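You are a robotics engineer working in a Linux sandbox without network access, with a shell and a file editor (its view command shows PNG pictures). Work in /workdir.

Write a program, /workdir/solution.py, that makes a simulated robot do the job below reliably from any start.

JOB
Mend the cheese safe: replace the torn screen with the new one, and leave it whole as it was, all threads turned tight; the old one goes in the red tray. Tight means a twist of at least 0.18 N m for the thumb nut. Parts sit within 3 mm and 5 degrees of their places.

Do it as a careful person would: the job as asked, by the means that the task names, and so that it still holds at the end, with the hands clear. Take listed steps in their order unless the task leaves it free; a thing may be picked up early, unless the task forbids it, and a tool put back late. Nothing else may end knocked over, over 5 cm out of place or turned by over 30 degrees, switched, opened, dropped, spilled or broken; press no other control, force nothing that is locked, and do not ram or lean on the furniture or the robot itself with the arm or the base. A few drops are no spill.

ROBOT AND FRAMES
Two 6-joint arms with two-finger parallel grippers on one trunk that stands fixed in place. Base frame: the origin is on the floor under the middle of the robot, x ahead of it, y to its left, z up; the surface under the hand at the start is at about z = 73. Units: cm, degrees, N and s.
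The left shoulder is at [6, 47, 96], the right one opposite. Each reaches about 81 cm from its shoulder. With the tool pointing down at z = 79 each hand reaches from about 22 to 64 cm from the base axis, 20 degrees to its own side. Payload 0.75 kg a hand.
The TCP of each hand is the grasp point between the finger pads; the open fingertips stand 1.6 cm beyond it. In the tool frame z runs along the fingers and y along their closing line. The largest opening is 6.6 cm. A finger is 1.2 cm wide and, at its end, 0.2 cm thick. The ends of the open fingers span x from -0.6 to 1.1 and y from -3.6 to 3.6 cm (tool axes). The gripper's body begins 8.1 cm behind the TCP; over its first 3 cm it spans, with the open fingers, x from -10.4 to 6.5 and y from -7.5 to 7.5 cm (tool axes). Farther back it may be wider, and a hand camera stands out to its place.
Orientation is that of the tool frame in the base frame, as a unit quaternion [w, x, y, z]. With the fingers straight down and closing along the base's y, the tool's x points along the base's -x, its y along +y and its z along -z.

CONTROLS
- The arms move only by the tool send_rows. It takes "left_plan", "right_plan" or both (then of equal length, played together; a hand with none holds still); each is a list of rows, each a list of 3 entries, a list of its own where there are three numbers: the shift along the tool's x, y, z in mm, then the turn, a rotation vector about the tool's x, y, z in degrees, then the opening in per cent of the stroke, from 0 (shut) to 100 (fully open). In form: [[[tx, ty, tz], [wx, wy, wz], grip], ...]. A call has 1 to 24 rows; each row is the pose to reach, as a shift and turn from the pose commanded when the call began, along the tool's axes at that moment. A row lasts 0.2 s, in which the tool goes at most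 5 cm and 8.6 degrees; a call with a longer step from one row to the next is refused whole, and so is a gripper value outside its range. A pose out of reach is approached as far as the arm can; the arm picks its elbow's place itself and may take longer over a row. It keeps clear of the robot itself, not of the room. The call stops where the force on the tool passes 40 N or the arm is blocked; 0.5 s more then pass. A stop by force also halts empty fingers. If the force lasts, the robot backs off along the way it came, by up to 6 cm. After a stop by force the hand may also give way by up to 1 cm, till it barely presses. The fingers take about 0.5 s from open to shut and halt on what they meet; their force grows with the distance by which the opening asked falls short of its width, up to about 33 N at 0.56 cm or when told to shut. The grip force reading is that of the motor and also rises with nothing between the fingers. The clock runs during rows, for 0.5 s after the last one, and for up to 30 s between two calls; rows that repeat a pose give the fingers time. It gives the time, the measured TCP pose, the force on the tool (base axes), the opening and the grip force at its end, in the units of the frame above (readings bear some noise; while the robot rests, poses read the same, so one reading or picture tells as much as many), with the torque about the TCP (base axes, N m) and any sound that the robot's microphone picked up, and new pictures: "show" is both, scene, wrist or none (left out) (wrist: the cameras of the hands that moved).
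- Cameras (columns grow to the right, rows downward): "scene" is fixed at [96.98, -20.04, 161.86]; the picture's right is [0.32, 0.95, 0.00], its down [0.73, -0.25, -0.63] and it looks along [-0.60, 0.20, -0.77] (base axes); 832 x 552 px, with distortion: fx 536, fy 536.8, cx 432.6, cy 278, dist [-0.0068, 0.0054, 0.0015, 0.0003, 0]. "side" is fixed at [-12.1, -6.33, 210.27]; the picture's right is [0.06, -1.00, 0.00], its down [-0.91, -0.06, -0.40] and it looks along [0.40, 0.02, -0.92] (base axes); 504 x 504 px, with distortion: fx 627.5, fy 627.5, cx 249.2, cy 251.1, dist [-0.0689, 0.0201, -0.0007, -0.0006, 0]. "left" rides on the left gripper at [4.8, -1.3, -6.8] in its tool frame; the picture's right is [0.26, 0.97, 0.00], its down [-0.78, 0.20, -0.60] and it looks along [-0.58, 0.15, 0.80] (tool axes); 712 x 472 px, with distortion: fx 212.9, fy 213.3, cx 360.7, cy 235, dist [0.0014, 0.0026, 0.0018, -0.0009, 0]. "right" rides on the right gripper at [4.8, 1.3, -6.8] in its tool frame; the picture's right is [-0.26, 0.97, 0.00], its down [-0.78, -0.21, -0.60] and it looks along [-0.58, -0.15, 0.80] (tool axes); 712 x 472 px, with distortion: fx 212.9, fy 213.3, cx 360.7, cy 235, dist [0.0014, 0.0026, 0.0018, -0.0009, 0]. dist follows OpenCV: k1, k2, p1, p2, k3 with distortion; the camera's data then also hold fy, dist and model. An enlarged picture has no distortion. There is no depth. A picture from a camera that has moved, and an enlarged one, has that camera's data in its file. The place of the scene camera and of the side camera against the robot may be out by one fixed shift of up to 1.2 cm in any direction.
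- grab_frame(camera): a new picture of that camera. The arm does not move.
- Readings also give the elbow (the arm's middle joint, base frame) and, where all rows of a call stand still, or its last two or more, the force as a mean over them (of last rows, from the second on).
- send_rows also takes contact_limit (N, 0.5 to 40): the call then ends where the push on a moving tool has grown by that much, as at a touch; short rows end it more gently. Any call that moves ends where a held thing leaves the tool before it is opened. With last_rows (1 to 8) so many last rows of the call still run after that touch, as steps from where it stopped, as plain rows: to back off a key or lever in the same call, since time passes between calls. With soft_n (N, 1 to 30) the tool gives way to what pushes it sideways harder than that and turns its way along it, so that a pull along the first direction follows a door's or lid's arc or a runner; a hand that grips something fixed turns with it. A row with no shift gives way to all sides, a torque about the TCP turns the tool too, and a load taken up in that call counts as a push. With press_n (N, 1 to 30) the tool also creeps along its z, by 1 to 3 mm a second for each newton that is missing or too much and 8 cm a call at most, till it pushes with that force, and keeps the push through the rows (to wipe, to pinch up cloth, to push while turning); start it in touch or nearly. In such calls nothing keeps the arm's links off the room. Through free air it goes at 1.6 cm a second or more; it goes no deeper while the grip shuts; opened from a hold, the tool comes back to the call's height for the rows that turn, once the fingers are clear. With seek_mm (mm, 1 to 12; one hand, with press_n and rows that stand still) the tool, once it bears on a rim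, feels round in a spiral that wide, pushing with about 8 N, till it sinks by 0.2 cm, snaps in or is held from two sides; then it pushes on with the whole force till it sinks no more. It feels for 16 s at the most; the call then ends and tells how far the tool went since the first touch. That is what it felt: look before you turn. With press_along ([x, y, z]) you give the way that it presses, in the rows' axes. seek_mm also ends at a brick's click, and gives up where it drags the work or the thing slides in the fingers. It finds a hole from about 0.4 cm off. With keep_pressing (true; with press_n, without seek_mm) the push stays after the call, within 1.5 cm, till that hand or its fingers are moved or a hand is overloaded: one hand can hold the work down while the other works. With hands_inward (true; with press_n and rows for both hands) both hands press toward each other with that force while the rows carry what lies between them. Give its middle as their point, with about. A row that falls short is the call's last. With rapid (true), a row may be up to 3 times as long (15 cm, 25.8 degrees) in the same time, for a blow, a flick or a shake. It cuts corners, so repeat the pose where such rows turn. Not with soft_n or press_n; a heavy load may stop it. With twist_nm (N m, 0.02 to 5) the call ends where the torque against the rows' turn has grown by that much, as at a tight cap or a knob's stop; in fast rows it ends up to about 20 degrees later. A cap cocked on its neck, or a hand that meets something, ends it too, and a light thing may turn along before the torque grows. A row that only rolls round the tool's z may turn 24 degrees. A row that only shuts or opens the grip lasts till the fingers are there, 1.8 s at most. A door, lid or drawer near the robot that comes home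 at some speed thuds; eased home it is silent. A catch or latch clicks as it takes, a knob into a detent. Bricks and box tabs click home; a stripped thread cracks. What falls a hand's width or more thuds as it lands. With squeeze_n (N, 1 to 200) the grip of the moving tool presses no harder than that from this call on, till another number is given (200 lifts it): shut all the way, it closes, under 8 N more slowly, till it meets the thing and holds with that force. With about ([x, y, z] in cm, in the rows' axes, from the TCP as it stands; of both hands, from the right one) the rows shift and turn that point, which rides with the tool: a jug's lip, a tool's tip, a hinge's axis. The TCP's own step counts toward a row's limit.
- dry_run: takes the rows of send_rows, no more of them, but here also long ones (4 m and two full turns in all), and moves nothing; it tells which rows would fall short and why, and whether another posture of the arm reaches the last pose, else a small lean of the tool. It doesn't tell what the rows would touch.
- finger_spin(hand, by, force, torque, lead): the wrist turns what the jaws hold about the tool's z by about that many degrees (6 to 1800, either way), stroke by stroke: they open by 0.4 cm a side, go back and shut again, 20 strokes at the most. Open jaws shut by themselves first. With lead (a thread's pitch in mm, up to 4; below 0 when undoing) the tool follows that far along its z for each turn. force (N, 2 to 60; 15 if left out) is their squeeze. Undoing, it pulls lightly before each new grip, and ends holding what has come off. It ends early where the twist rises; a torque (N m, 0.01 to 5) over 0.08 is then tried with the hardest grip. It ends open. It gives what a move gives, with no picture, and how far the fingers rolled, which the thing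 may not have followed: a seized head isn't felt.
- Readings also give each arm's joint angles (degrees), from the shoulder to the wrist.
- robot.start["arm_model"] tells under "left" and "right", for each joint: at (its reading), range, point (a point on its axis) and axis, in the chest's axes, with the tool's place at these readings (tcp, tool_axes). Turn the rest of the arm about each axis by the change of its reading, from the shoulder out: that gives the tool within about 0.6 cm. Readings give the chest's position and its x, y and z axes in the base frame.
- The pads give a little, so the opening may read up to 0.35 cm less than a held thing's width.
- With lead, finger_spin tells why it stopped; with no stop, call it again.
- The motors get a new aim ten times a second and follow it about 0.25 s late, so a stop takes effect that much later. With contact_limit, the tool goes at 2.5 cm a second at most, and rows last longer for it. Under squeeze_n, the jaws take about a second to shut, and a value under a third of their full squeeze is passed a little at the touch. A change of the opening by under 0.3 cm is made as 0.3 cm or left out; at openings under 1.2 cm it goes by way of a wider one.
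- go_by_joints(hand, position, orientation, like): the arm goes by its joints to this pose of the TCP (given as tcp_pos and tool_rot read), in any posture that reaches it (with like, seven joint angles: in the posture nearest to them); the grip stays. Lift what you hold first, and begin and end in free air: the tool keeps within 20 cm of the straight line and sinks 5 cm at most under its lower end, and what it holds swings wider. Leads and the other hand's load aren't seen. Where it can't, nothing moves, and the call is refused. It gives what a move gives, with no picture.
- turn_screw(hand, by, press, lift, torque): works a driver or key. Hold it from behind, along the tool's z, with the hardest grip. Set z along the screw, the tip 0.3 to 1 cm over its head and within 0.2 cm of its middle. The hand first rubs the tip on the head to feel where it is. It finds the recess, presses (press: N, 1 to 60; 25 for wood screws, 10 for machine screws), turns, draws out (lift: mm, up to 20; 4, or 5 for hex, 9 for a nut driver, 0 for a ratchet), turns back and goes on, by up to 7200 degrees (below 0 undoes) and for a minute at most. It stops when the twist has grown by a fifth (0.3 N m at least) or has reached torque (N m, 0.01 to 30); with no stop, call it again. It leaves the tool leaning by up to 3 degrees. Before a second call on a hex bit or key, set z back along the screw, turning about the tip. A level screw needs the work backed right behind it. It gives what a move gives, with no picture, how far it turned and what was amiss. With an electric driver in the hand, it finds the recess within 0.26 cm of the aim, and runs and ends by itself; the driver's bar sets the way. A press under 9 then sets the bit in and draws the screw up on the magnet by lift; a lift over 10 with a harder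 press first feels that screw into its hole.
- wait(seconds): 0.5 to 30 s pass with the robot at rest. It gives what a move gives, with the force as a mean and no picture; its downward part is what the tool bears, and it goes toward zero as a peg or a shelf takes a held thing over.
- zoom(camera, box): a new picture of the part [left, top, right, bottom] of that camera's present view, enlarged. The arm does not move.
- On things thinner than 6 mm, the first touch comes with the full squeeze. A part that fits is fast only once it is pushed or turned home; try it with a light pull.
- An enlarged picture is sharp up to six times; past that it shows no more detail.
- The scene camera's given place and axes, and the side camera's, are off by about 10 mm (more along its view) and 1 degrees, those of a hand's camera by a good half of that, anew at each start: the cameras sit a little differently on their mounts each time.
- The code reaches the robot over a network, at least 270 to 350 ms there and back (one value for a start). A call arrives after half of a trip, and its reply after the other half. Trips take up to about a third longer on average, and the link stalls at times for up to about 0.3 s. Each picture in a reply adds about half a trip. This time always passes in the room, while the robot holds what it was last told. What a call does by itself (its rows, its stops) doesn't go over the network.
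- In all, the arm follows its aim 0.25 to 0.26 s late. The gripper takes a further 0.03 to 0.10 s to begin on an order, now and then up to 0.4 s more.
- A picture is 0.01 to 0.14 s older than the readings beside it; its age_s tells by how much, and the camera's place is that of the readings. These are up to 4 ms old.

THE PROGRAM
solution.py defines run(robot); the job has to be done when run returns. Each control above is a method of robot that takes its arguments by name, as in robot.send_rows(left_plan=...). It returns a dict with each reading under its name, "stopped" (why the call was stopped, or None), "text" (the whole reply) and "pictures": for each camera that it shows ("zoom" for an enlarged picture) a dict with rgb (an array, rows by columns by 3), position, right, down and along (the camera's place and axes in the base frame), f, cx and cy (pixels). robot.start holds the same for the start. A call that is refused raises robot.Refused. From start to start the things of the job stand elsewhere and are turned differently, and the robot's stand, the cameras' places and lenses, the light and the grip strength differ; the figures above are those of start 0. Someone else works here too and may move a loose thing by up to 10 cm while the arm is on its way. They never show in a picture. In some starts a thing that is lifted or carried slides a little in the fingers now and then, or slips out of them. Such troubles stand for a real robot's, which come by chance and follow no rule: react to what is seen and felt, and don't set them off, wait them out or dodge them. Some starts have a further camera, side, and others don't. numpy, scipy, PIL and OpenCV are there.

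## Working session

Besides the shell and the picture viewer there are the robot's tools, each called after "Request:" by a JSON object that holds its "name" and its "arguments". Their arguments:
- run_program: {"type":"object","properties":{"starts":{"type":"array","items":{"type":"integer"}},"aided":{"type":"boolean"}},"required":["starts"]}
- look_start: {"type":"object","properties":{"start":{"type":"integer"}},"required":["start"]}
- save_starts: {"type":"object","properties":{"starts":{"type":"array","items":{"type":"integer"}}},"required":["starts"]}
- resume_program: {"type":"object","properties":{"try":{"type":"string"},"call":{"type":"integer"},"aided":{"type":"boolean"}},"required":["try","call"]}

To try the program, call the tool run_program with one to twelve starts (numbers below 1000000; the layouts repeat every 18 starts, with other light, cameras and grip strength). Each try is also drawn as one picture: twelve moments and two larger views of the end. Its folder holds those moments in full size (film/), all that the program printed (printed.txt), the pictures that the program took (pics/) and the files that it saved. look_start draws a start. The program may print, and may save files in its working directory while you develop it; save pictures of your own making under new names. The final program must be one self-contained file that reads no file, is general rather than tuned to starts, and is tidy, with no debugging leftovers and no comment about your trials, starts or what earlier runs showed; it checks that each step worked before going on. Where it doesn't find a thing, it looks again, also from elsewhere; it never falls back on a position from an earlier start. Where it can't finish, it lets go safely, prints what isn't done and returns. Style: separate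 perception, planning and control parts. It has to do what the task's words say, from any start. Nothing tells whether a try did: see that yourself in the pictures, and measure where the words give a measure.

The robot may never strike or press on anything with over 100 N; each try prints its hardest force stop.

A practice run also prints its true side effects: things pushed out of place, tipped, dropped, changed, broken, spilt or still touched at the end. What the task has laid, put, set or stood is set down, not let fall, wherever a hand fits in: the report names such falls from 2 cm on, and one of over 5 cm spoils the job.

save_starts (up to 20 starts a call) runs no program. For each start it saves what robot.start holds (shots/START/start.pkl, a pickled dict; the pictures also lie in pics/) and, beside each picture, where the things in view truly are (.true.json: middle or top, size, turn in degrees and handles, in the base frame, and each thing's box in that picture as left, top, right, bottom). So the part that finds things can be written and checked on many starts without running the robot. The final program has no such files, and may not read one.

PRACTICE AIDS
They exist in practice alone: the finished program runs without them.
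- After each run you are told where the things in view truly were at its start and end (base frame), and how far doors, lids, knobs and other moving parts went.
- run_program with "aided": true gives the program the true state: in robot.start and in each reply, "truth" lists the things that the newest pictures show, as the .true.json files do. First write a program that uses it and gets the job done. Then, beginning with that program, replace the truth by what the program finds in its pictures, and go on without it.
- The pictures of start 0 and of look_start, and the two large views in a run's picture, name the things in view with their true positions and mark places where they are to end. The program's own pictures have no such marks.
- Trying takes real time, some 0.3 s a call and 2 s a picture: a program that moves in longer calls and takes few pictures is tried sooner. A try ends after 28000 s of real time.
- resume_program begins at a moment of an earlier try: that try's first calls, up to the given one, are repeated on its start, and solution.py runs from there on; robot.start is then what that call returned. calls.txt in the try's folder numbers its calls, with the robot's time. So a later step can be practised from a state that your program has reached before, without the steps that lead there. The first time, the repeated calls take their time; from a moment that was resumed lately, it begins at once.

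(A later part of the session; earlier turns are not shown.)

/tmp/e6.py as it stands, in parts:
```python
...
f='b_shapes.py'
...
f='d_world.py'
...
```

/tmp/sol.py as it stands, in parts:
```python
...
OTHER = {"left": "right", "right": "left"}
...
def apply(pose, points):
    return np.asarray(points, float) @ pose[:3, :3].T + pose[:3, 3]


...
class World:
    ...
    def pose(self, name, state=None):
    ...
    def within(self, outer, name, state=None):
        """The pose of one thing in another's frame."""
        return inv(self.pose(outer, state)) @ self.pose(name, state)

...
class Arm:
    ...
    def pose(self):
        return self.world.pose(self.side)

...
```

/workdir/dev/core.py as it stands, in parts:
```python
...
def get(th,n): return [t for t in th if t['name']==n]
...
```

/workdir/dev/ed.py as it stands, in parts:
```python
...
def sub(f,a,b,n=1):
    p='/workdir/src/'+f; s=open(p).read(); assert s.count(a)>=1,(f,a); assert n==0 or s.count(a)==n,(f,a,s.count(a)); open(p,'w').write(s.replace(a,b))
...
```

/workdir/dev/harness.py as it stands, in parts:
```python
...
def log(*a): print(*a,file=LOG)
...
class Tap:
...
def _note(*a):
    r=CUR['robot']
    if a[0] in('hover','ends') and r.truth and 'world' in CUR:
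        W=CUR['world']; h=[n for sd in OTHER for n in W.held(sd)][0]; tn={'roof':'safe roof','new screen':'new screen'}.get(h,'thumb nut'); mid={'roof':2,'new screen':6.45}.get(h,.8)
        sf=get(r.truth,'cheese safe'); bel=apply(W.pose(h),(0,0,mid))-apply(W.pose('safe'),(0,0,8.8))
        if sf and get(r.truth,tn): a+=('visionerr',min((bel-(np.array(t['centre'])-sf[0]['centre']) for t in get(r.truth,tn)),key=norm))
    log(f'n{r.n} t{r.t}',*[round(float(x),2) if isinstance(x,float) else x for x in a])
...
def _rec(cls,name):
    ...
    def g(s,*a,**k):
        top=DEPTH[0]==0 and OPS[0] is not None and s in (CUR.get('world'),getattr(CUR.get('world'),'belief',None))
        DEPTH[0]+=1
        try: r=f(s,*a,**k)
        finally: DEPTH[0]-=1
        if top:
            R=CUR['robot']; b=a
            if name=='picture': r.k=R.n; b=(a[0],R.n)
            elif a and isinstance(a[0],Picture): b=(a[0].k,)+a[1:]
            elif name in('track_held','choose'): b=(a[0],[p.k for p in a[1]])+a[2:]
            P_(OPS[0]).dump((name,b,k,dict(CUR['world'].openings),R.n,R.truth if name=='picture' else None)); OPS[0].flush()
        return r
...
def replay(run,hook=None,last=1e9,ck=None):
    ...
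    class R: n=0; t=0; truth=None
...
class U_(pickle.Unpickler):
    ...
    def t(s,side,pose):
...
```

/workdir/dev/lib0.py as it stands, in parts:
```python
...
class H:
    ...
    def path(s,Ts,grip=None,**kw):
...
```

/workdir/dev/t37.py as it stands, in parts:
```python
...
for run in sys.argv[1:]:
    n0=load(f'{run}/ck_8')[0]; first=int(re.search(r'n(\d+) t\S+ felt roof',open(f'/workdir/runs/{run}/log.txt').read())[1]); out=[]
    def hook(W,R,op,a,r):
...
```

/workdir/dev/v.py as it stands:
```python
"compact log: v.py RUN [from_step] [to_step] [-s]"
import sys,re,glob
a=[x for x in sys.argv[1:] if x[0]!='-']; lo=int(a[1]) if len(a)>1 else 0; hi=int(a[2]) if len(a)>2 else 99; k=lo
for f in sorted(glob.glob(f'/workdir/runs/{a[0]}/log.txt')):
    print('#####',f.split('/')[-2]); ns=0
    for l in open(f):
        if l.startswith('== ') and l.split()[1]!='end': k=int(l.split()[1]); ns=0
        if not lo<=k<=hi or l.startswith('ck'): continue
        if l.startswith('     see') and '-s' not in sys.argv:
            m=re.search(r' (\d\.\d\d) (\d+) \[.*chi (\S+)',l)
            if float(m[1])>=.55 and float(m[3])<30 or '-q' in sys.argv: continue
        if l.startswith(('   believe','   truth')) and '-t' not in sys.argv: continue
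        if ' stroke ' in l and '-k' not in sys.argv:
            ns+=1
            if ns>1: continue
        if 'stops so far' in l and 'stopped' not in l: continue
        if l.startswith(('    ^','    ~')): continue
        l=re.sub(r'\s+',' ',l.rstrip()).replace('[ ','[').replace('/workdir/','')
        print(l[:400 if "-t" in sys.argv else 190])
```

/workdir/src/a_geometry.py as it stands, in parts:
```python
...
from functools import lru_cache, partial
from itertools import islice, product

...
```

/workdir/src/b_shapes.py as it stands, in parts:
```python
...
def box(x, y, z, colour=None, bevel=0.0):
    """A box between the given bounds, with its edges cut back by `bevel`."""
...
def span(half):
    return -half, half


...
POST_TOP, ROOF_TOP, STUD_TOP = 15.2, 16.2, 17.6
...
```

```bash
cd /workdir/runs && ls 034_start104/dbg_0347* 034_start119/dbg_0382*; python - <<'E'
import cv2,numpy as np
fs=['034_start112/dbg_0323_right.jpg','034_start104/dbg_0347_right.jpg','034_start119/dbg_0382_right.jpg']
ims=[cv2.resize(cv2.imread(f)[0:260,200:560],None,fx=2.2,fy=2.2,interpolation=cv2.INTER_CUBIC) for f in fs]
cv2.imwrite('/tmp/m.png',np.vstack([np.hstack(ims[:2]),np.hstack([ims[2],0*ims[2]])]))
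E
cat /workdir/src/b_shapes.py | sed -n 1,195p
```

```text
034_start104/dbg_0347_right.jpg
034_start119/dbg_0382_right.jpg
# ======================================================================== shapes

class Solid:
    """A convex body. One without a colour is never looked for: it only hides what is behind it."""

    def __init__(self, corners, colour=None):
        self.corners, self.colour = np.array(corners, float), colour
        self.middle = self.corners.mean(0)
        hull = ConvexHull(self.corners)
        self.planes = np.unique(hull.equations.round(6), axis=0)
        pairs = [(i, j) for i, around in enumerate(hull.neighbors) for j in around
                 if j > i and norm(hull.equations[i] - hull.equations[j]) > 1e-5]
        self.ends = np.array([self.corners[np.intersect1d(hull.simplices[i], hull.simplices[j])]
                              for i, j in pairs])
        self.sides = hull.equations[np.array(pairs)]
        self.wire = np.vstack([np.linspace(a, b, min(int(norm(b - a) / 1.2) + 2, 16)) for a, b in self.ends])

    def moved(self, pose):
        return Solid(apply(pose, self.corners), self.colour)

    def outline(self, eye, spacing):
        """Points along the silhouette as seen from `eye`: the columns of an Outline."""
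        facing = self.sides @ np.r_[eye, 1] > 0
        rim = facing[:, 0] != facing[:, 1]
        starts, spans = self.ends[rim, 0], self.ends[rim, 1] - self.ends[rim, 0]
        lengths = norm(spans, axis=1)
        counts = np.round(lengths / spacing + 0.2).astype(int)
        which = np.repeat(np.arange(len(counts)), counts)
        shares = (np.arange(len(which)) - (np.cumsum(counts) - counts)[which] + 0.5) / counts[which]
        return (starts[which] + spans[which] * shares[:, None], (spans / lengths[:, None])[which],
                -self.sides[rim, :, :3].sum(1)[which], lengths[which] / counts[which],
                np.full(len(which), self.colour))

    def hides(self, eye, points):
        height = self.planes @ np.r_[eye, 1] + 0.02
        rate = (points - eye) @ self.planes[:, :3].T
        crossing = -height / np.where(abs(rate) < 1e-9, 1e-9, rate)
        enter = np.where(rate < 0, crossing, -np.inf).max(1)
        leave = np.where(rate >= 0, crossing, np.inf).min(1)
        return (enter < leave) & (enter < 1) & (leave > 0)


def box(x, y, z, colour=None, bevel=0.0):
    """A box between the given bounds, with its edges cut back by `bevel`."""
    corners = np.array([[a, b, c] for a in x for b in y for c in z], float)
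    if bevel:
        inward = bevel * np.sign(corners.mean(0) - corners)
        corners = np.vstack([corners + inward * (1 - axis) for axis in np.eye(3)])
    return Solid(corners, colour)


def turned(profile, colour=None, half=0.0):
    """An upright round body from its (radius, height) profile; with `half`, a square one with round corners."""
    angles = np.radians(np.arange(7.5, 360, 15))
    around = np.c_[np.cos(angles), np.sin(angles)]
    return Solid([[*(radius * way + half * np.sign(way)), height] for radius, height in profile for way in around],
                 colour)


def moved(solids, pose):
    return [solid.moved(pose) for solid in solids]


def span(half):
    return -half, half


def marks(colour, weight, points):
    """Places where a thing shows a colour or, with a negative weight, does not."""
    return [(*point, colour, weight / len(points)) for point in points]


def ring(half, height, count=4):
    return [apply(frame(rot_z(turn)), (half, along, height)) for turn in (0, 90, 180, 270)
            for along in np.linspace(-half, half, count, endpoint=False)]


def extent(shape):
    """A shape's half width and height."""
    top = np.vstack([solid.corners for solid in shape.bulk]).max(0)
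    return top[:2].max(), top[2]


def resting(solids, rotation):
    """The pose in which a body, turned so, rests on the ground with its middle over the origin."""
    corners = np.vstack([solid.corners for solid in solids]) @ rotation.T
    low, high = corners.min(0), corners.max(0)
    return frame(rotation, (*-(low + high)[:2] / 2, -low[2]))


def finger_section(side, opening, back, swell=0.0):
    return [[x, side * (opening / 2 + y), FINGER_END - back]
            for x in (-0.23 - 0.324 * back - swell, 0.78 + 0.205 * back + swell)
            for y in (0.01 + 0.085 * back - swell, 0.17 + 0.433 * back + swell)]


@lru_cache(maxsize=None)
def hand(opening):
    """A hand in its tool frame."""
    def finger(side, tip, root, swell=0.0, colour=None):
        return Solid(finger_section(side, opening, tip, swell) + finger_section(side, opening, root, swell), colour)

    seen = [part for side in (-1, 1) for part in (finger(side, 0, 2.6, colour="black"), finger(side, 2.2, 7, 0.1))]
    bulk = [part for side in (-1, 1) for part in (finger(side, 0, 4), finger(side, 4, 9.7, 0.4))]
    return Shape(seen, bulk + HAND_BODY, [])


# What a thing looks like, what must not be hit, the colours by which its place is found, and the poses that it may
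# have at such a place.
Shape = namedtuple("Shape", "solids bulk marks rests",
                   defaults=[[frame(rot_z(turn)) for turn in (0, 15, -15, 30, -30, 45)]])
NOTHING = Shape([], [], [])

TABLE_HEIGHT = 73.0
TABLE = Shape([], [box((0, 100), span(85), (-20, 0))], [])
ROBOT_BEAM = box((-15, 17), span(60), (60, 90))
FINGER_END, WIDEST = 1.62, 6.6
PADS = shift(0.27, 0, 1.0)
HAND_BODY = [Solid([[x, y, z] for x, z in ((3, -9), (3, -7.4), (5.6, -6.1), (6.6, -7.6), (6.2, -9))
                    for y in span(2.6)]),
             box((-4, 3.5), span(7.5), (-15, -8.1)), box((-11.8, -4), span(2.8), (-15, -8.1)),
             box(span(3.5), span(3.5), (-24, -15))]

# A nut's, the roof's and a screen's frames have their origin in the middle of the underside.
NUT_WIDTH, NUT_MIDDLE, PITCH, THREAD = 2.6, 1.1, 0.1, 0.6
NUT = Shape([turned([(1.22, 0.55), (1.3, 0.62), (1.3, 1.53), (1.22, 1.6)], "brass"),
             turned([(0.68, 0), (0.68, 0.6)], "brass"), turned([(0.31, 1.59), (0.31, 1.6)], "hollow")],
            [box(span(1.2), span(1.2), (0, 1.6))],
            marks("brass", 1, [(0, 0, 1.2), *ring(0.5, 1.2, 1)]) + marks("brass", -1, ring(2.8, 1.2, 2)))
NUT = NUT._replace(rests=[resting(NUT.solids, rot_z(turn) @ rot([0, slant, 0])) for slant, turns in
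                          ((0, 1), (180, 1), (90, 8), (44, 8)) for turn in range(0, 45 * turns, 45)])

KNOB_WIDTH, KNOB_MIDDLE = 2.7, 3.1
ROOF = Shape([box(span(9.6), span(9.6), (0, 1), "white"), box(span(9.6), span(9.6), (0.99, 1), "white"),
              turned([(1.1, 2.2), (1.35, 2.45), (1.35, 3.7), (1.1, 4.0)], "blue"), turned([(1.1, 1), (0.9, 2.3)])],
             [box(span(9.6), span(9.6), (0, 1)), box(span(1.25), span(1.25), (1, 4))],
             marks("blue", 0.5, [(0, 0, 3)]) + marks("pale", 0.5, ring(5, 1) + ring(8.4, 1))
             + marks("pale", -0.3, ring(11, 1)) + marks("blue", -0.6, ring(5, 1)))

SCREEN_THICK, SCREEN_BAR, SCREEN_HALF, SCREEN_TALL, SCREEN_LIFT = 0.68, 1.5, 6.84, 12.9, 14.0
SCREEN = Shape([*(box(span(0.34), span(SCREEN_HALF), z, "blue", 0.08) for z in ((0, 1.5), (11.4, 12.9))),
                *(box(span(0.34), y, (0, 12.9), "blue", 0.08) for y in ((-6.84, -5.34), (5.34, 6.84))),
                box(span(0.02), span(5.4), (1.4, 11.5))],
               [box(span(0.34), span(SCREEN_HALF), (0, SCREEN_TALL))],
               marks("blue", 1, ring(5.9, 0.7)) + marks("blue", -0.6, ring(3, 0.7) + ring(8.4, 0.7)))
ON_ITS_BACK = resting(SCREEN.bulk, rot([0, -90, 0]))
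SCREEN = SCREEN._replace(rests=[frame(rot_z(turn)) @ ON_ITS_BACK for turn in range(0, 180, 15)])
UPSIDE_DOWN = frame(rot([180, 0, 0]), (0, 0, SCREEN_TALL))

# The other frames have their origin on the table, under the thing's middle.
HOLDER_SLOT = shift(z=1.0)
HOLDER = Shape([box(span(4), span(8.5), (0, 3), "wood", 0.1)], [box(span(4), span(8.5), (0, 3))], [])
FULL_HOLDER = Shape(HOLDER.solids + moved(SCREEN.solids, HOLDER_SLOT), HOLDER.bulk + moved(SCREEN.bulk, HOLDER_SLOT),
                    marks("blue", 0.35, [(0, y, 13.2) for y in range(-6, 7, 2)])
                    + marks("blue", 0.35, [(0, y, z) for y in span(6.1) for z in (5, 8, 11)])
                    + marks("blue", -0.4, [(0, y, z) for y in (-9, 0, 9) for z in (8, 16)])
                    + marks("wood", 0.3, [(x, y, 3) for x in span(2.5) for y in (-7.5, -3, 3, 7.5)]))

TRAY_FLOOR, TRAY_INSIDE = 0.4, 8.7
TRAY = Shape([turned([(1.15, 0), (1.42, 2.5)], "red", 7.5)],
             [box(span(9), span(9), (0, TRAY_FLOOR)),
              *(box((8.5, 9), span(9), (0, 2.5)).moved(frame(rot_z(turn))) for turn in (0, 90, 180, 270))],
             marks("red", 1, ring(3, 1) + ring(7.6, 1)) + marks("red", -1, ring(10.8, 1)))

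POST_TOP, ROOF_TOP, STUD_TOP = 15.2, 16.2, 17.6
ROOF_SEAT = shift(z=POST_TOP)
STUDS = [shift(-7.75, 7.75, ROOF_TOP), shift(7.75, -7.75, ROOF_TOP)]
SLOTS = [frame(rot_z(turn)) @ shift(-7.4, 0, 2.2) for turn in (0, 90, 180, 270)]
STUD = Shape([turned([(0.25, 0), (0.25, STUD_TOP - ROOF_TOP)], "brass")], [], [])
POST = [box((6.9, 8.5), (6.9, 8.5), (2.2, POST_TOP), "white"), box((6.35, 7), (6.35, 7), (2.2, POST_TOP)),
        box((7.8, 8.5), (6.35, 8.5), (2.2, POST_TOP), "white"), box((6.35, 8.5), (7.8, 8.5), (2.2, POST_TOP), "white")]
BARE_STUD = turned([(0.25, -1), (0.25, STUD_TOP - ROOF_TOP)], "brass")
STUD_BULK = [box(span(0.25), span(0.25), (-1, 1.4)).moved(stud) for stud in STUDS]
SAFE_BULK = [box(span(8.8), span(8.8), (0, POST_TOP))] + STUD_BULK
SAFE_FRAME = [box((6.35, 8.5), (6.35, 8.5), (0, POST_TOP)).moved(frame(rot_z(turn)))
              for turn in (0, 90, 180, 270)] + STUD_BULK
ROOF_MARKS = [(x, y, z + POST_TOP, *rest) for x, y, z, *rest in ROOF.marks]
ROOFED_SAFE = Shape(moved(ROOF.solids, ROOF_SEAT) + SAFE_BULK[:1], moved(ROOF.bulk, ROOF_SEAT) + SAFE_BULK, ROOF_MARKS)
SHUT_SAFE = Shape(ROOFED_SAFE.solids + [part.moved(stud) for stud in STUDS for part in NUT.solids],
                  ROOFED_SAFE.bulk + [part.moved(stud) for stud in STUDS for part in NUT.bulk],
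                  ROOF_MARKS + [(*apply(stud, point), colour, 0.3 * weight) for stud in STUDS
                                for *point, colour, weight in NUT.marks])


@lru_cache(maxsize=None)
def open_safe(empty=None):
    """The safe without its roof, and without the screen of one slot."""
    slots = [slot for index, slot in enumerate(SLOTS) if index != empty]
    solids = [part.moved(slot) for slot in slots for part in SCREEN.solids]
    solids += [part.moved(frame(rot_z(turn))) for turn in (0, 90, 180, 270) for part in POST]
    solids += [BARE_STUD.moved(stud) for stud in STUDS] + [box(span(8.8), span(8.8), (0, 2.2))]
    bars = [apply(slot, (0, y, 12.2)) for slot in slots for y in (-5, -2, 2, 5)]
    return Shape(solids, SAFE_BULK, marks("blue", 1, bars) + marks("blue", -0.5, ring(11, 14.4) + ring(4, 14.4)))
```

View /tmp/m.png

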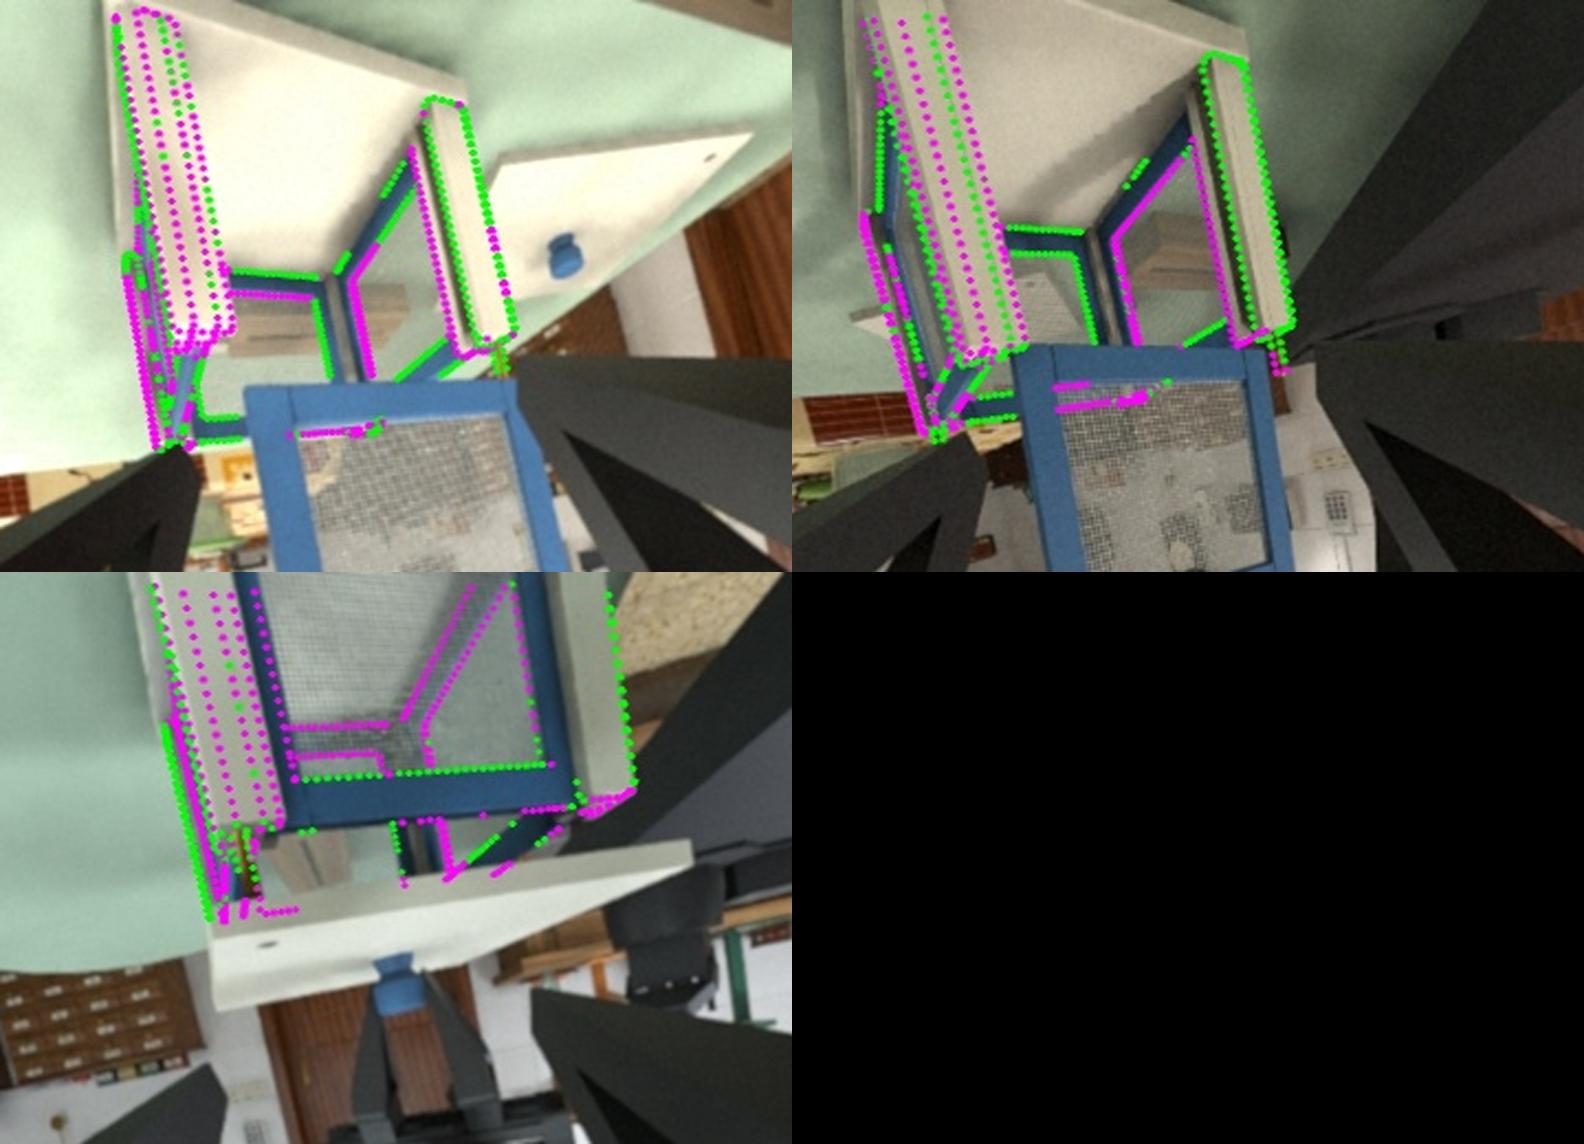

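```bash
cd /workdir && cat dev/t42.py; cat dev/ed.py; python dev/v.py 034_start104 7 7 -q | grep -v "felt" | tail -22 | cut -c1-170; for r in runs/034_*; do echo $r $(grep -c SETBACK $r/log.txt) $(grep "^== " $r/log.txt | awk '{printf "%s:%s ", $2, $(NF-3)}'); done
```

```text
"replay: shares of a thing's fits"
import sys,os; sys.path.insert(0,'/workdir/dev'); os.chdir('/tmp')
from harness import *
import harness
SAVE[0]=False
for run in sys.argv[2:]:
    S={}; low=[]
    def seen(p,n,f,st,su):
        if n==sys.argv[1] and p.camera in OTHER:
            S.setdefault(p.camera,[]).append(f.share)
            if f.share<.5: low.append((p.k,p.camera[0],round(f.share,2),f.count))
    core.SEEN=seen; replay(run,last=420)
    print(run,*[f"{c}: {np.percentile(S[c],10):.2f}/{np.median(S[c]):.2f}" for c in S],[(int(a),b,float(c),d) for a,b,c,d in low][:24])
"tiny editing helpers"
import re
def sub(f,a,b,n=1):
    p='/workdir/src/'+f; s=open(p).read(); assert s.count(a)>=1,(f,a); assert n==0 or s.count(a)==n,(f,a,s.count(a)); open(p,'w').write(s.replace(a,b))
def span_of(s,name):
    m=re.search(r'^( *)(def|class) '+name+r'\b',s,re.M); assert m,name
    ind=len(m[1]); e=re.search(r'\n+(?= {0,%d}[^\s)])'%ind,s[m.end():])
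    return m.start(),(m.end()+e.start() if e else len(s.rstrip('\n')))
def fn(f,name,new):
    "replace a def (empty text removes it)"
    p='/workdir/src/'+f; s=open(p).read(); a,b=span_of(s,name)
    s=s[:a]+new.strip('\n')+s[b:] if new else s[:a]+s[b:].lstrip('\n')
    open(p,'w').write(s)
def after(f,name,new):
    p='/workdir/src/'+f; s=open(p).read(); a,b=span_of(s,name); gap='\n\n' if new.lstrip('\n').startswith(' ') else '\n\n\n'
    open(p,'w').write(s[:b]+gap+new.strip('\n')+s[b:])
n500 t1178.5 ends [-0.05 0.04 0.72 -0.01 0.01 -0.21] visionerr [-0.03 0.13 -0.01]
n503 t1185.5 ends [-0.06 -0.27 1.21 -0.04 -0.33 0.01] visionerr [-0.04 0.08 0.04]
n506 t1192.5 SETBACK Moved('the safe is not where it was')
n513 t1212.4 found safe table [40.16 8.49 73.09 0. 0. 55.36] 0.0
 !! call 519 send_rows {'stopped': 'stopped in row 3 (right hand): the force on the tool passed its limit at 40 N (the readings are from after the stop) (hand on the othe
n519 t1227.0 SETBACK Stopped('the right arm stopped in row 3 (right hand): the force on the tool passed its limit at 40 N (the readings are from after the stop) (hand on 
Traceback (most recent call last):
 File "dev/harness.py", line 110, in play
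 try: job.attempt(step,*args) if hasattr(job,'attempt') else step(*args)
 ~~~~~~~~~~~^^^^^^^^^^^^
 File "src/i_job.py", line 52, in attempt
 return step(*args)
 File "src/i_job.py", line 559, in put_in_screen
 self.present(side, name, mouth, 2.0)
 File "src/h_crew.py", line 224, in present
 self.arms[watcher].follow(path)
 File "src/g_control.py", line 127, in follow
 self.send(self.commands_for(poses), **options)
 File "src/g_control.py", line 95, in send
 raise Stopped(f"the {self.side} arm {self.reply['stopped']}")
core.Stopped: the right arm stopped in row 3 (right hand): the force on the tool passed its limit at 40 N (the readings are from after the stop) (hand on the other arm); 

runs/034_start101 2 0:n0 1:n42 2:n66 3:n130 4:n188 5:n210 6:n231 7:n272 8:n344 9:n517 10:n659 11:n814 end:n816
runs/034_start104 5 0:n0 1:n42 2:n66 3:n147 4:n224 5:n247 6:n271 7:n309
runs/034_start112 5 0:n0 1:n42 2:n66 3:n150 4:n213 5:n237 6:n257 7:n297
runs/034_start113 2 0:n0 1:n42 2:n66 3:n151 4:n212 5:n235 6:n275 7:n314 8:n406 9:n460 10:n595 11:n745 end:n747
runs/034_start114 3 0:n0 1:n42 2:n66 3:n157 4:n272 5:n318 6:n335 7:n375 8:n462 9:n515 10:n654 11:n843 end:n845
runs/034_start115 0 0:n0 1:n42 2:n66 3:n172 4:n252 5:n276 6:n296 7:n343 8:n417 9:n475 10:n611 11:n788 end:n790
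runs/034_start116 0 0:n0 1:n43 2:n67 3:n127 4:n195 5:n219 6:n239 7:n278 8:n350 9:n514 10:n651 11:n780 end:n782
runs/034_start117 0 0:n0 1:n42 2:n66 3:n124 4:n185 5:n208 6:n227 7:n266 8:n333 9:n387 10:n523 11:n670 end:n672
runs/034_start119 5 0:n0 1:n42 2:n66 3:n132 4:n196 5:n218 6:n236 7:n275 8:n342
runs/034_start122 1 0:n0 1:n42 2:n66 3:n151 4:n226 5:n249 6:n272 7:n312 8:n382 9:n439 10:n611 11:n754 end:n756
```

```bash
cd /workdir && cat > dev/t44.py <<'E'
"replay steps 7, 8: shares of the safe's fits and the error of held parts against the safe"
import sys,os; sys.path.insert(0,'/workdir/dev'); os.chdir('/tmp')
from harness import *
import harness
SAVE[0]=False
def bounds(run):
    b={l.split()[1]:int(l.split()[2]) for l in open(f'/workdir/runs/{run}/log.txt') if l.startswith('ck ')}
    return b
for run in sys.argv[1:]:
    b=bounds(run); out=[]
    for step,name,tn,mid in ((7,'new screen','new screen',6.45),(8,'roof','safe roof',2)):
        if str(step) not in b: continue
        S={}; E=[]; F={}
        def seen(p,n,f,st,su):
            if n=='safe' and p.camera in OTHER: F.setdefault((p.camera,p.k),f.share)
        def hook(W,R,op,a,r):
            if op=='track_held' and a[0]==name and len(a[1])==2 and R.truth and W.within('safe',name)[2,3]<17.9 and abs(W.within('safe',name)[:2,3]).max()<8.2:
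                sf=get(R.truth,'cheese safe'); t=get(R.truth,tn)
                if sf and t: E.append(apply(W.pose(name),(0,0,mid))-apply(W.pose('safe'),(0,0,8.8))-(np.array(t[0]['centre'])-sf[0]['centre']))
        core.SEEN=seen; replay(run,hook,last=min(b.get(str(step+1),1e9),b[str(step)]+58),ck=step)
        for (c,k),v in F.items(): S.setdefault(c,[]).append(v)
        out.append(' '.join(f"{c[0]} {min(S[c]):.2f}/{np.median(S[c]):.2f}" for c in sorted(S))+(f" err {np.mean(E,0)} {norm(np.mean(E,0)[:2]):.2f}" if E else ''))
    print(run,' | '.join(out),flush=True)
E
R="034_start101 034_start104 034_start112 034_start113 034_start114 034_start115"; R2="034_start116 034_start117 034_start119 034_start122 032_start23 032_start25"
(time python dev/t44.py $R > /tmp/o1.txt) 2>&1 | grep real & python dev/t44.py $R2 > /tmp/o2.txt; wait; cat /tmp/o1.txt /tmp/o2.txt | tee /tmp/base44.txt
```

```text
real	1m22.516s
034_start101 l 0.71/0.75 r 0.69/0.72 err [-0.01 -0.07 -0.01] 0.07 | r 0.42/0.46
034_start104 l 0.59/0.70 r 0.45/0.53 err [-0.09  0.05  0.03] 0.10
034_start112 l 0.69/0.71 r 0.46/0.78
034_start113 l 0.78/0.79 r 0.52/0.73 err [ 0.14 -0.1   0.02] 0.17 | l 0.88/0.88 r 0.52/0.66 err [ 0.01 -0.12  0.09] 0.12
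034_start114 l 0.67/0.71 r 0.60/0.63 err [-0.07  0.02  0.09] 0.07 | l 1.00/1.00 r 0.53/0.60 err [ 0.02 -0.01  0.09] 0.02
034_start115 l 0.69/0.73 r 0.67/0.69 err [-0.05  0.01  0.07] 0.05 | l 0.88/0.88 r 0.52/0.57 err [-0.02 -0.03  0.07] 0.03
034_start116 l 0.71/0.75 r 0.71/0.73 err [ 0.03 -0.05 -0.01] 0.05 | l 0.57/0.66 err [-0.13  0.06  0.13] 0.14
034_start117 l 0.65/0.70 r 0.62/0.63 err [ 0.03 -0.04  0.06] 0.05 | l 0.65/0.68 r 0.50/0.75 err [-0.04  0.07  0.14] 0.08
034_start119 l 0.66/0.73 r 0.68/0.71 err [ 0.05 -0.02 -0.08] 0.06 | r 0.41/0.47
034_start122 l 0.64/0.70 r 0.55/0.60 err [-0.08  0.07 -0.  ] 0.10 | r 0.66/0.71 err [ 0.03 -0.04  0.07] 0.05
032_start23 l 0.72/0.80 r 0.43/0.76 err [0.06 0.02 0.05] 0.07 | r 0.51/0.77 err [-0.04 -0.14  0.04] 0.14
032_start25 l 0.73/0.77 r 0.71/0.72 err [ 0.01 -0.05  0.12] 0.05 | r 0.59/0.63 err [-0.   -0.01  0.07] 0.01
```

```bash
cd /workdir && python - <<'E'
import sys; sys.path.insert(0,'dev')
from ed import *
sub('b_shapes.py','box(span(0.02), span(5.4), (1.4, 11.5))]','box(span(0.04), span(5.4), (1.4, 11.5))]')
sub('b_shapes.py','''POST = [box((6.9, 8.5), (6.9, 8.5), (2.2, POST_TOP), "white"), box((6.35, 7), (6.35, 7), (2.2, POST_TOP)),
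        box((7.8, 8.5), (6.35, 8.5), (2.2, POST_TOP), "white"), box((6.35, 8.5), (7.8, 8.5), (2.2, POST_TOP), "white")]''',
'''# A post's core and the lips of its grooves bury each other's edges where their faces are flush.
POST = [box((6.9, 8.47), (6.9, 8.47), (2.2, POST_TOP + 0.03), "white"), box((6.35, 7), (6.35, 7), (2.2, POST_TOP)),
        *(box(*bounds, (2.2, POST_TOP), "white") for bounds in permutations([(7.8, 8.5), (6.35, 8.47)]))]''')
E
head -22 src/a_geometry.py | grep -n "import"; sed -i 's/from itertools import islice, product/from itertools import islice, permutations, product/' src/a_geometry.py
cat > /tmp/e44.sh <<'E'
cd /workdir
R="034_start101 034_start104 034_start112 034_start113 034_start114 034_start115"; R2="034_start116 034_start117 034_start119 034_start122 032_start23 032_start25"
python dev/t44.py $R > /tmp/o1.txt & python dev/t44.py $R2 > /tmp/o2.txt; wait; cat /tmp/o1.txt /tmp/o2.txt
E
time bash /tmp/e44.sh
```

```text
6:from collections import namedtuple
7:from contextlib import suppress
8:from copy import deepcopy
9:from functools import lru_cache, partial
10:from itertools import islice, product
12:import cv2
13:import numpy as np
14:from numpy.linalg import inv, norm
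15:from scipy.spatial import ConvexHull
16:from scipy.spatial.transform import Rotation
034_start101 l 0.81/0.82 r 0.74/0.76 err [ 0.   -0.03  0.01] 0.03 | r 0.33/0.51
034_start104 l 0.72/0.78 r 0.68/0.71 err [-0.05  0.05  0.04] 0.07
034_start112 l 0.72/0.78 r 0.66/0.79
034_start113 l 0.79/0.81 r 0.74/0.79 err [ 0.14 -0.06  0.03] 0.15 | l 1.00/1.00 r 0.66/0.77 err [ 0.01 -0.05  0.06] 0.05
034_start114 l 0.71/0.75 r 0.71/0.73 err [-0.05  0.03  0.04] 0.06 | l 1.00/1.00 r 0.71/0.76 err [ 0.   -0.01  0.11] 0.01
034_start115 l 0.75/0.81 r 0.74/0.76 err [-0.04 -0.03  0.05] 0.05 | l 1.00/1.00 r 0.71/0.77 err [-0.01  0.02  0.05] 0.03
034_start116 l 0.74/0.82 r 0.73/0.75 err [ 0.03 -0.06  0.02] 0.07 | l 0.73/0.81 err [-0.01  0.04  0.09] 0.04
034_start117 l 0.72/0.75 r 0.74/0.74 err [ 0.02 -0.03  0.06] 0.04 | l 0.71/0.79 r 0.90/0.90 err [-0.01  0.05  0.12] 0.05
034_start119 l 0.78/0.81 r 0.65/0.70 err [ 0.07  0.01 -0.04] 0.07 | r 0.51/0.67
034_start122 l 0.71/0.75 r 0.74/0.75 err [-0.05  0.05  0.  ] 0.07 | r 0.82/0.85 err [0.03 0.01 0.04] 0.04
032_start23 l 0.76/0.80 r 0.72/0.79 err [ 0.09 -0.01  0.01] 0.09 | r 0.71/0.76 err [-0.03 -0.08  0.01] 0.09
032_start25 l 0.74/0.80 r 0.78/0.81 err [ 0.01 -0.03  0.07] 0.03 | r 0.75/0.78 err [0.   0.04 0.06] 0.04
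real	1m9.153s
user	1m58.952s
sys	0m1.355s
```

```bash
cd /workdir && cat > dev/t45.py <<'E'
"replay one step, drawing overlays into /tmp/ov and logging"
import sys,os; sys.path.insert(0,'/workdir/dev'); os.makedirs('/tmp/ov',exist_ok=True); os.chdir('/tmp/ov'); os.system('rm -f /tmp/ov/*')
from harness import *
replay(sys.argv[1],last=int(sys.argv[3]),ck=sys.argv[2])
E
python dev/t45.py 034_start101 8 402; grep " safe " /tmp/ov/log.txt | cut -c1-100 | sed 's/  */ /g' | head -14; python dev/v.py 034_start101 8 8 -q | grep -v felt | cut -c1-120 | head -14;  grep -c ends runs/034_start101/log.txt runs/034_start116/log.txt
```

```text
 see 364 right safe 0.51 230 [ 0.37 0.87 -0.1 0.3 0.42 -1.8 ] chi 53.6
 see 364 right safe 0.53 243 [-0.41 0.38 0.01 0.08 0.03 4.12] chi 3.2
 see 368 right safe 0.33 148 [-0.1 0.58 -0.23 -0.23 0.27 2.79] chi 41.0
 see 368 right safe 0.55 225 [-0.52 -1.07 -0.3 -0.37 0.21 -1.94] chi 5.5
 see 372 right safe 0.71 325 [ 0.43 -0.24 -0.02 0.02 0.01 -15.32] chi 9.5
 see 374 right safe 0.82 456 [ 0.01 -0.05 -0.08 -0.02 -0.09 0.1 ] chi 2.0
 see 402 right safe 0.50 224 [ 0.28 0.87 -0.12 0.17 0.4 -1.62] chi 21.6
 see 402 right safe 0.64 293 [-0.6 0.44 0.25 0.38 0.49 0.46] chi 13.2
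##### 034_start101
== 8 put the roof back n344 t679.6 real 1228
n344 t679.6 take roof left 7.83 12
n353 t699.7 grasp roof left 2.69 33.5
n368 t733.4 SETBACK Moved('the safe is not where it was')
n374 t760.0 found safe table [40.26 3.61 72.91 0. 0. -25.43] 0.0
n375 t760.0 park roof [50. 53. 72.92]
n384 t778.4 take roof left 7.81 12
n391 t787.3 grasp roof left 2.68 33.1
n406 t821.2 SETBACK Moved('the safe is not where it was')
n412 t847.7 found safe table [40.28 3.55 72.94 0. 0. -25.44] 0.0
n413 t847.7 park roof [50. 53. 72.94]
n422 t866.1 take roof left -17.19 12
n429 t876.0 grasp roof left 2.69 32.9
runs/034_start101/log.txt:40
runs/034_start116/log.txt:61
```

```bash
cd /workdir && python dev/t45.py 034_start101 8 368; python - <<'E'
import cv2,numpy as np
fs=['/tmp/ov/dbg_0364_right.jpg','/tmp/ov/dbg_0368_right.jpg']
ims=[cv2.resize(cv2.imread(f)[0:260,200:560],None,fx=2.1,fy=2.1,interpolation=cv2.INTER_CUBIC) for f in fs]
cv2.imwrite('/tmp/m.png',np.hstack(ims))
E
sed 's/  */ /g' /tmp/ov/log.txt | tail -12 | cut -c1-110; python dev/v.py 034_start101 7 8 -q -t | grep "believe\|truth" | cut -c1-260 | head -2;  python dev/v.py 034_start101 7 7 -q | grep -v felt | cut -c1-130
```

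```text
 see 348 left roof 0.97 294 [ 0.25 0.01 0.17 0.03 -0.21 -0.02] chi 3.8
 see 350 left roof 0.96 344 [ 0.07 0.02 0.09 -0. -0.08 0.01] chi 1.2
 see 352 left roof 0.95 318 [ 0.03 0.04 0.08 -0.01 -0.09 0. ] chi 1.1
 see 354 left roof 0.92 287 [ 0.04 0.12 0.01 -0.13 0.02 -0.2 ] chi 0.5
 see 356 left roof 0.93 289 [ 0.02 0.02 -0. -0.25 -0.36 0.04] chi 0.7
 see 360 left roof 0.94 291 [-0. 0.01 -0. -0.26 -0.08 -0.03] chi 0.4
 see 364 right safe 0.51 230 [ 0.37 0.87 -0.1 0.3 0.42 -1.8 ] chi 53.6
 see 364 right safe 0.53 243 [-0.41 0.38 0.01 0.08 0.03 4.12] chi 3.2
 see 363 left roof 0.95 294 [-0. 0.01 -0. -0.28 -0.02 -0.01] chi 0.4
 see 364 right roof 0.87 230 [-0.49 0.3 0.43 0.06 0.09 0.64] chi 41.4
 see 368 right safe 0.33 148 [-0.1 0.58 -0.23 -0.23 0.27 2.79] chi 41.0
 see 368 right safe 0.55 225 [-0.52 -1.07 -0.3 -0.37 0.21 -1.94] chi 5.5
 believe [safe [40.14 3.69 72.88] -25] [first nut [56.05 -24.97 72.88] -75] [second nut [59.81 35.03 72.88] 15] [holder [47.5 31.14 72.88] -4] [tray [40.43 -23.26 72.88] -89] [roof [49.91 53.03 72.88] -0] [torn screen [41.07 -30.02 73.58] 68]
 truth [cheese safe [40.5, 3.6, 81.8] -116.0 0] [new screen [33.9, 6.8, 81.6] -116.0 0] [safe roof [50.8, 52.8, 75.0] -91.0 0] [thumb nut [60.2, 34.8, 73.8] 156.0 0] [thumb nut [56.2, -25.2, 73.8] 69.0 0] [torn screen [41.0, -23.7, 73.7] 0.0 90] [red tray [40.
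##### 034_start101
== 7 put in the new screen n272 t547.0 real 1020
n272 t547.0 hold left [-0. -0. 12.52 -127.28 -127.28 -0. ]
n283 t565.4 grasp new screen left 0.59 32.7
n305 t598.0 ends [-0.17 0.27 0.65 -0.2 0.23 1.69] visionerr [0.03 -0.09 0. ]
n308 t605.0 ends [-0.05 0.35 0.22 -0.03 0.3 1.28] visionerr [0.01 -0.1 -0.02]
n311 t612.0 ends [0.1 0.21 -0.11 0.09 0.16 1.02] visionerr [0. -0.1 -0.02]
n314 t618.9 ends [-0. 0.17 -0.21 -0.04 0.14 0.8 ] visionerr [-0.05 -0.04 -0.07]
n317 t625.9 ends [-0.05 0.46 -0.52 -0.02 0.41 0.7 ] visionerr [-0.02 -0.06 0.01]
n320 t632.9 ends [-0.05 0.05 -0.81 -0.05 0.01 0.18] visionerr [-0.01 -0.04 0.02]
n323 t639.9 ends [-0.05 -0.04 -0.65 -0. -0.05 -0.1 ] visionerr [-0.04 -0.02 -0.03]
n326 t646.8 ends [-0.02 0.08 -0.62 0.04 0.07 -0.15] visionerr [0.04 -0.1 -0.04]
n329 t653.9 ends [0.04 0.04 -0.65 -0.04 0.04 -0.45] visionerr [-0. -0.03 -0. ]
n332 t657.8 pushed 9.26 [0.05 -0.08 9.27 -0.64 -0.12 -0.13] [0.4 -1. 3. ]
n335 t661.9 pushed 6.07 [-0.03 -0.02 6.24 -0.17 -0.12 0.05] [1.8 -2.4 3.1]
n338 t665.9 pushed 2.89 [-0.01 -0.14 3.16 -0.59 -0.12 -0.44] [0.3 -2.3 3.5]
n341 t672.2 pushed -0.3 [-0.02 -0.12 0.11 -0.48 0.15 -0.23] [3.4 -5.8 11.5]
n344 t679.6 seated [0.02 -0.04 0.12 0. 0. -0. ]
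```

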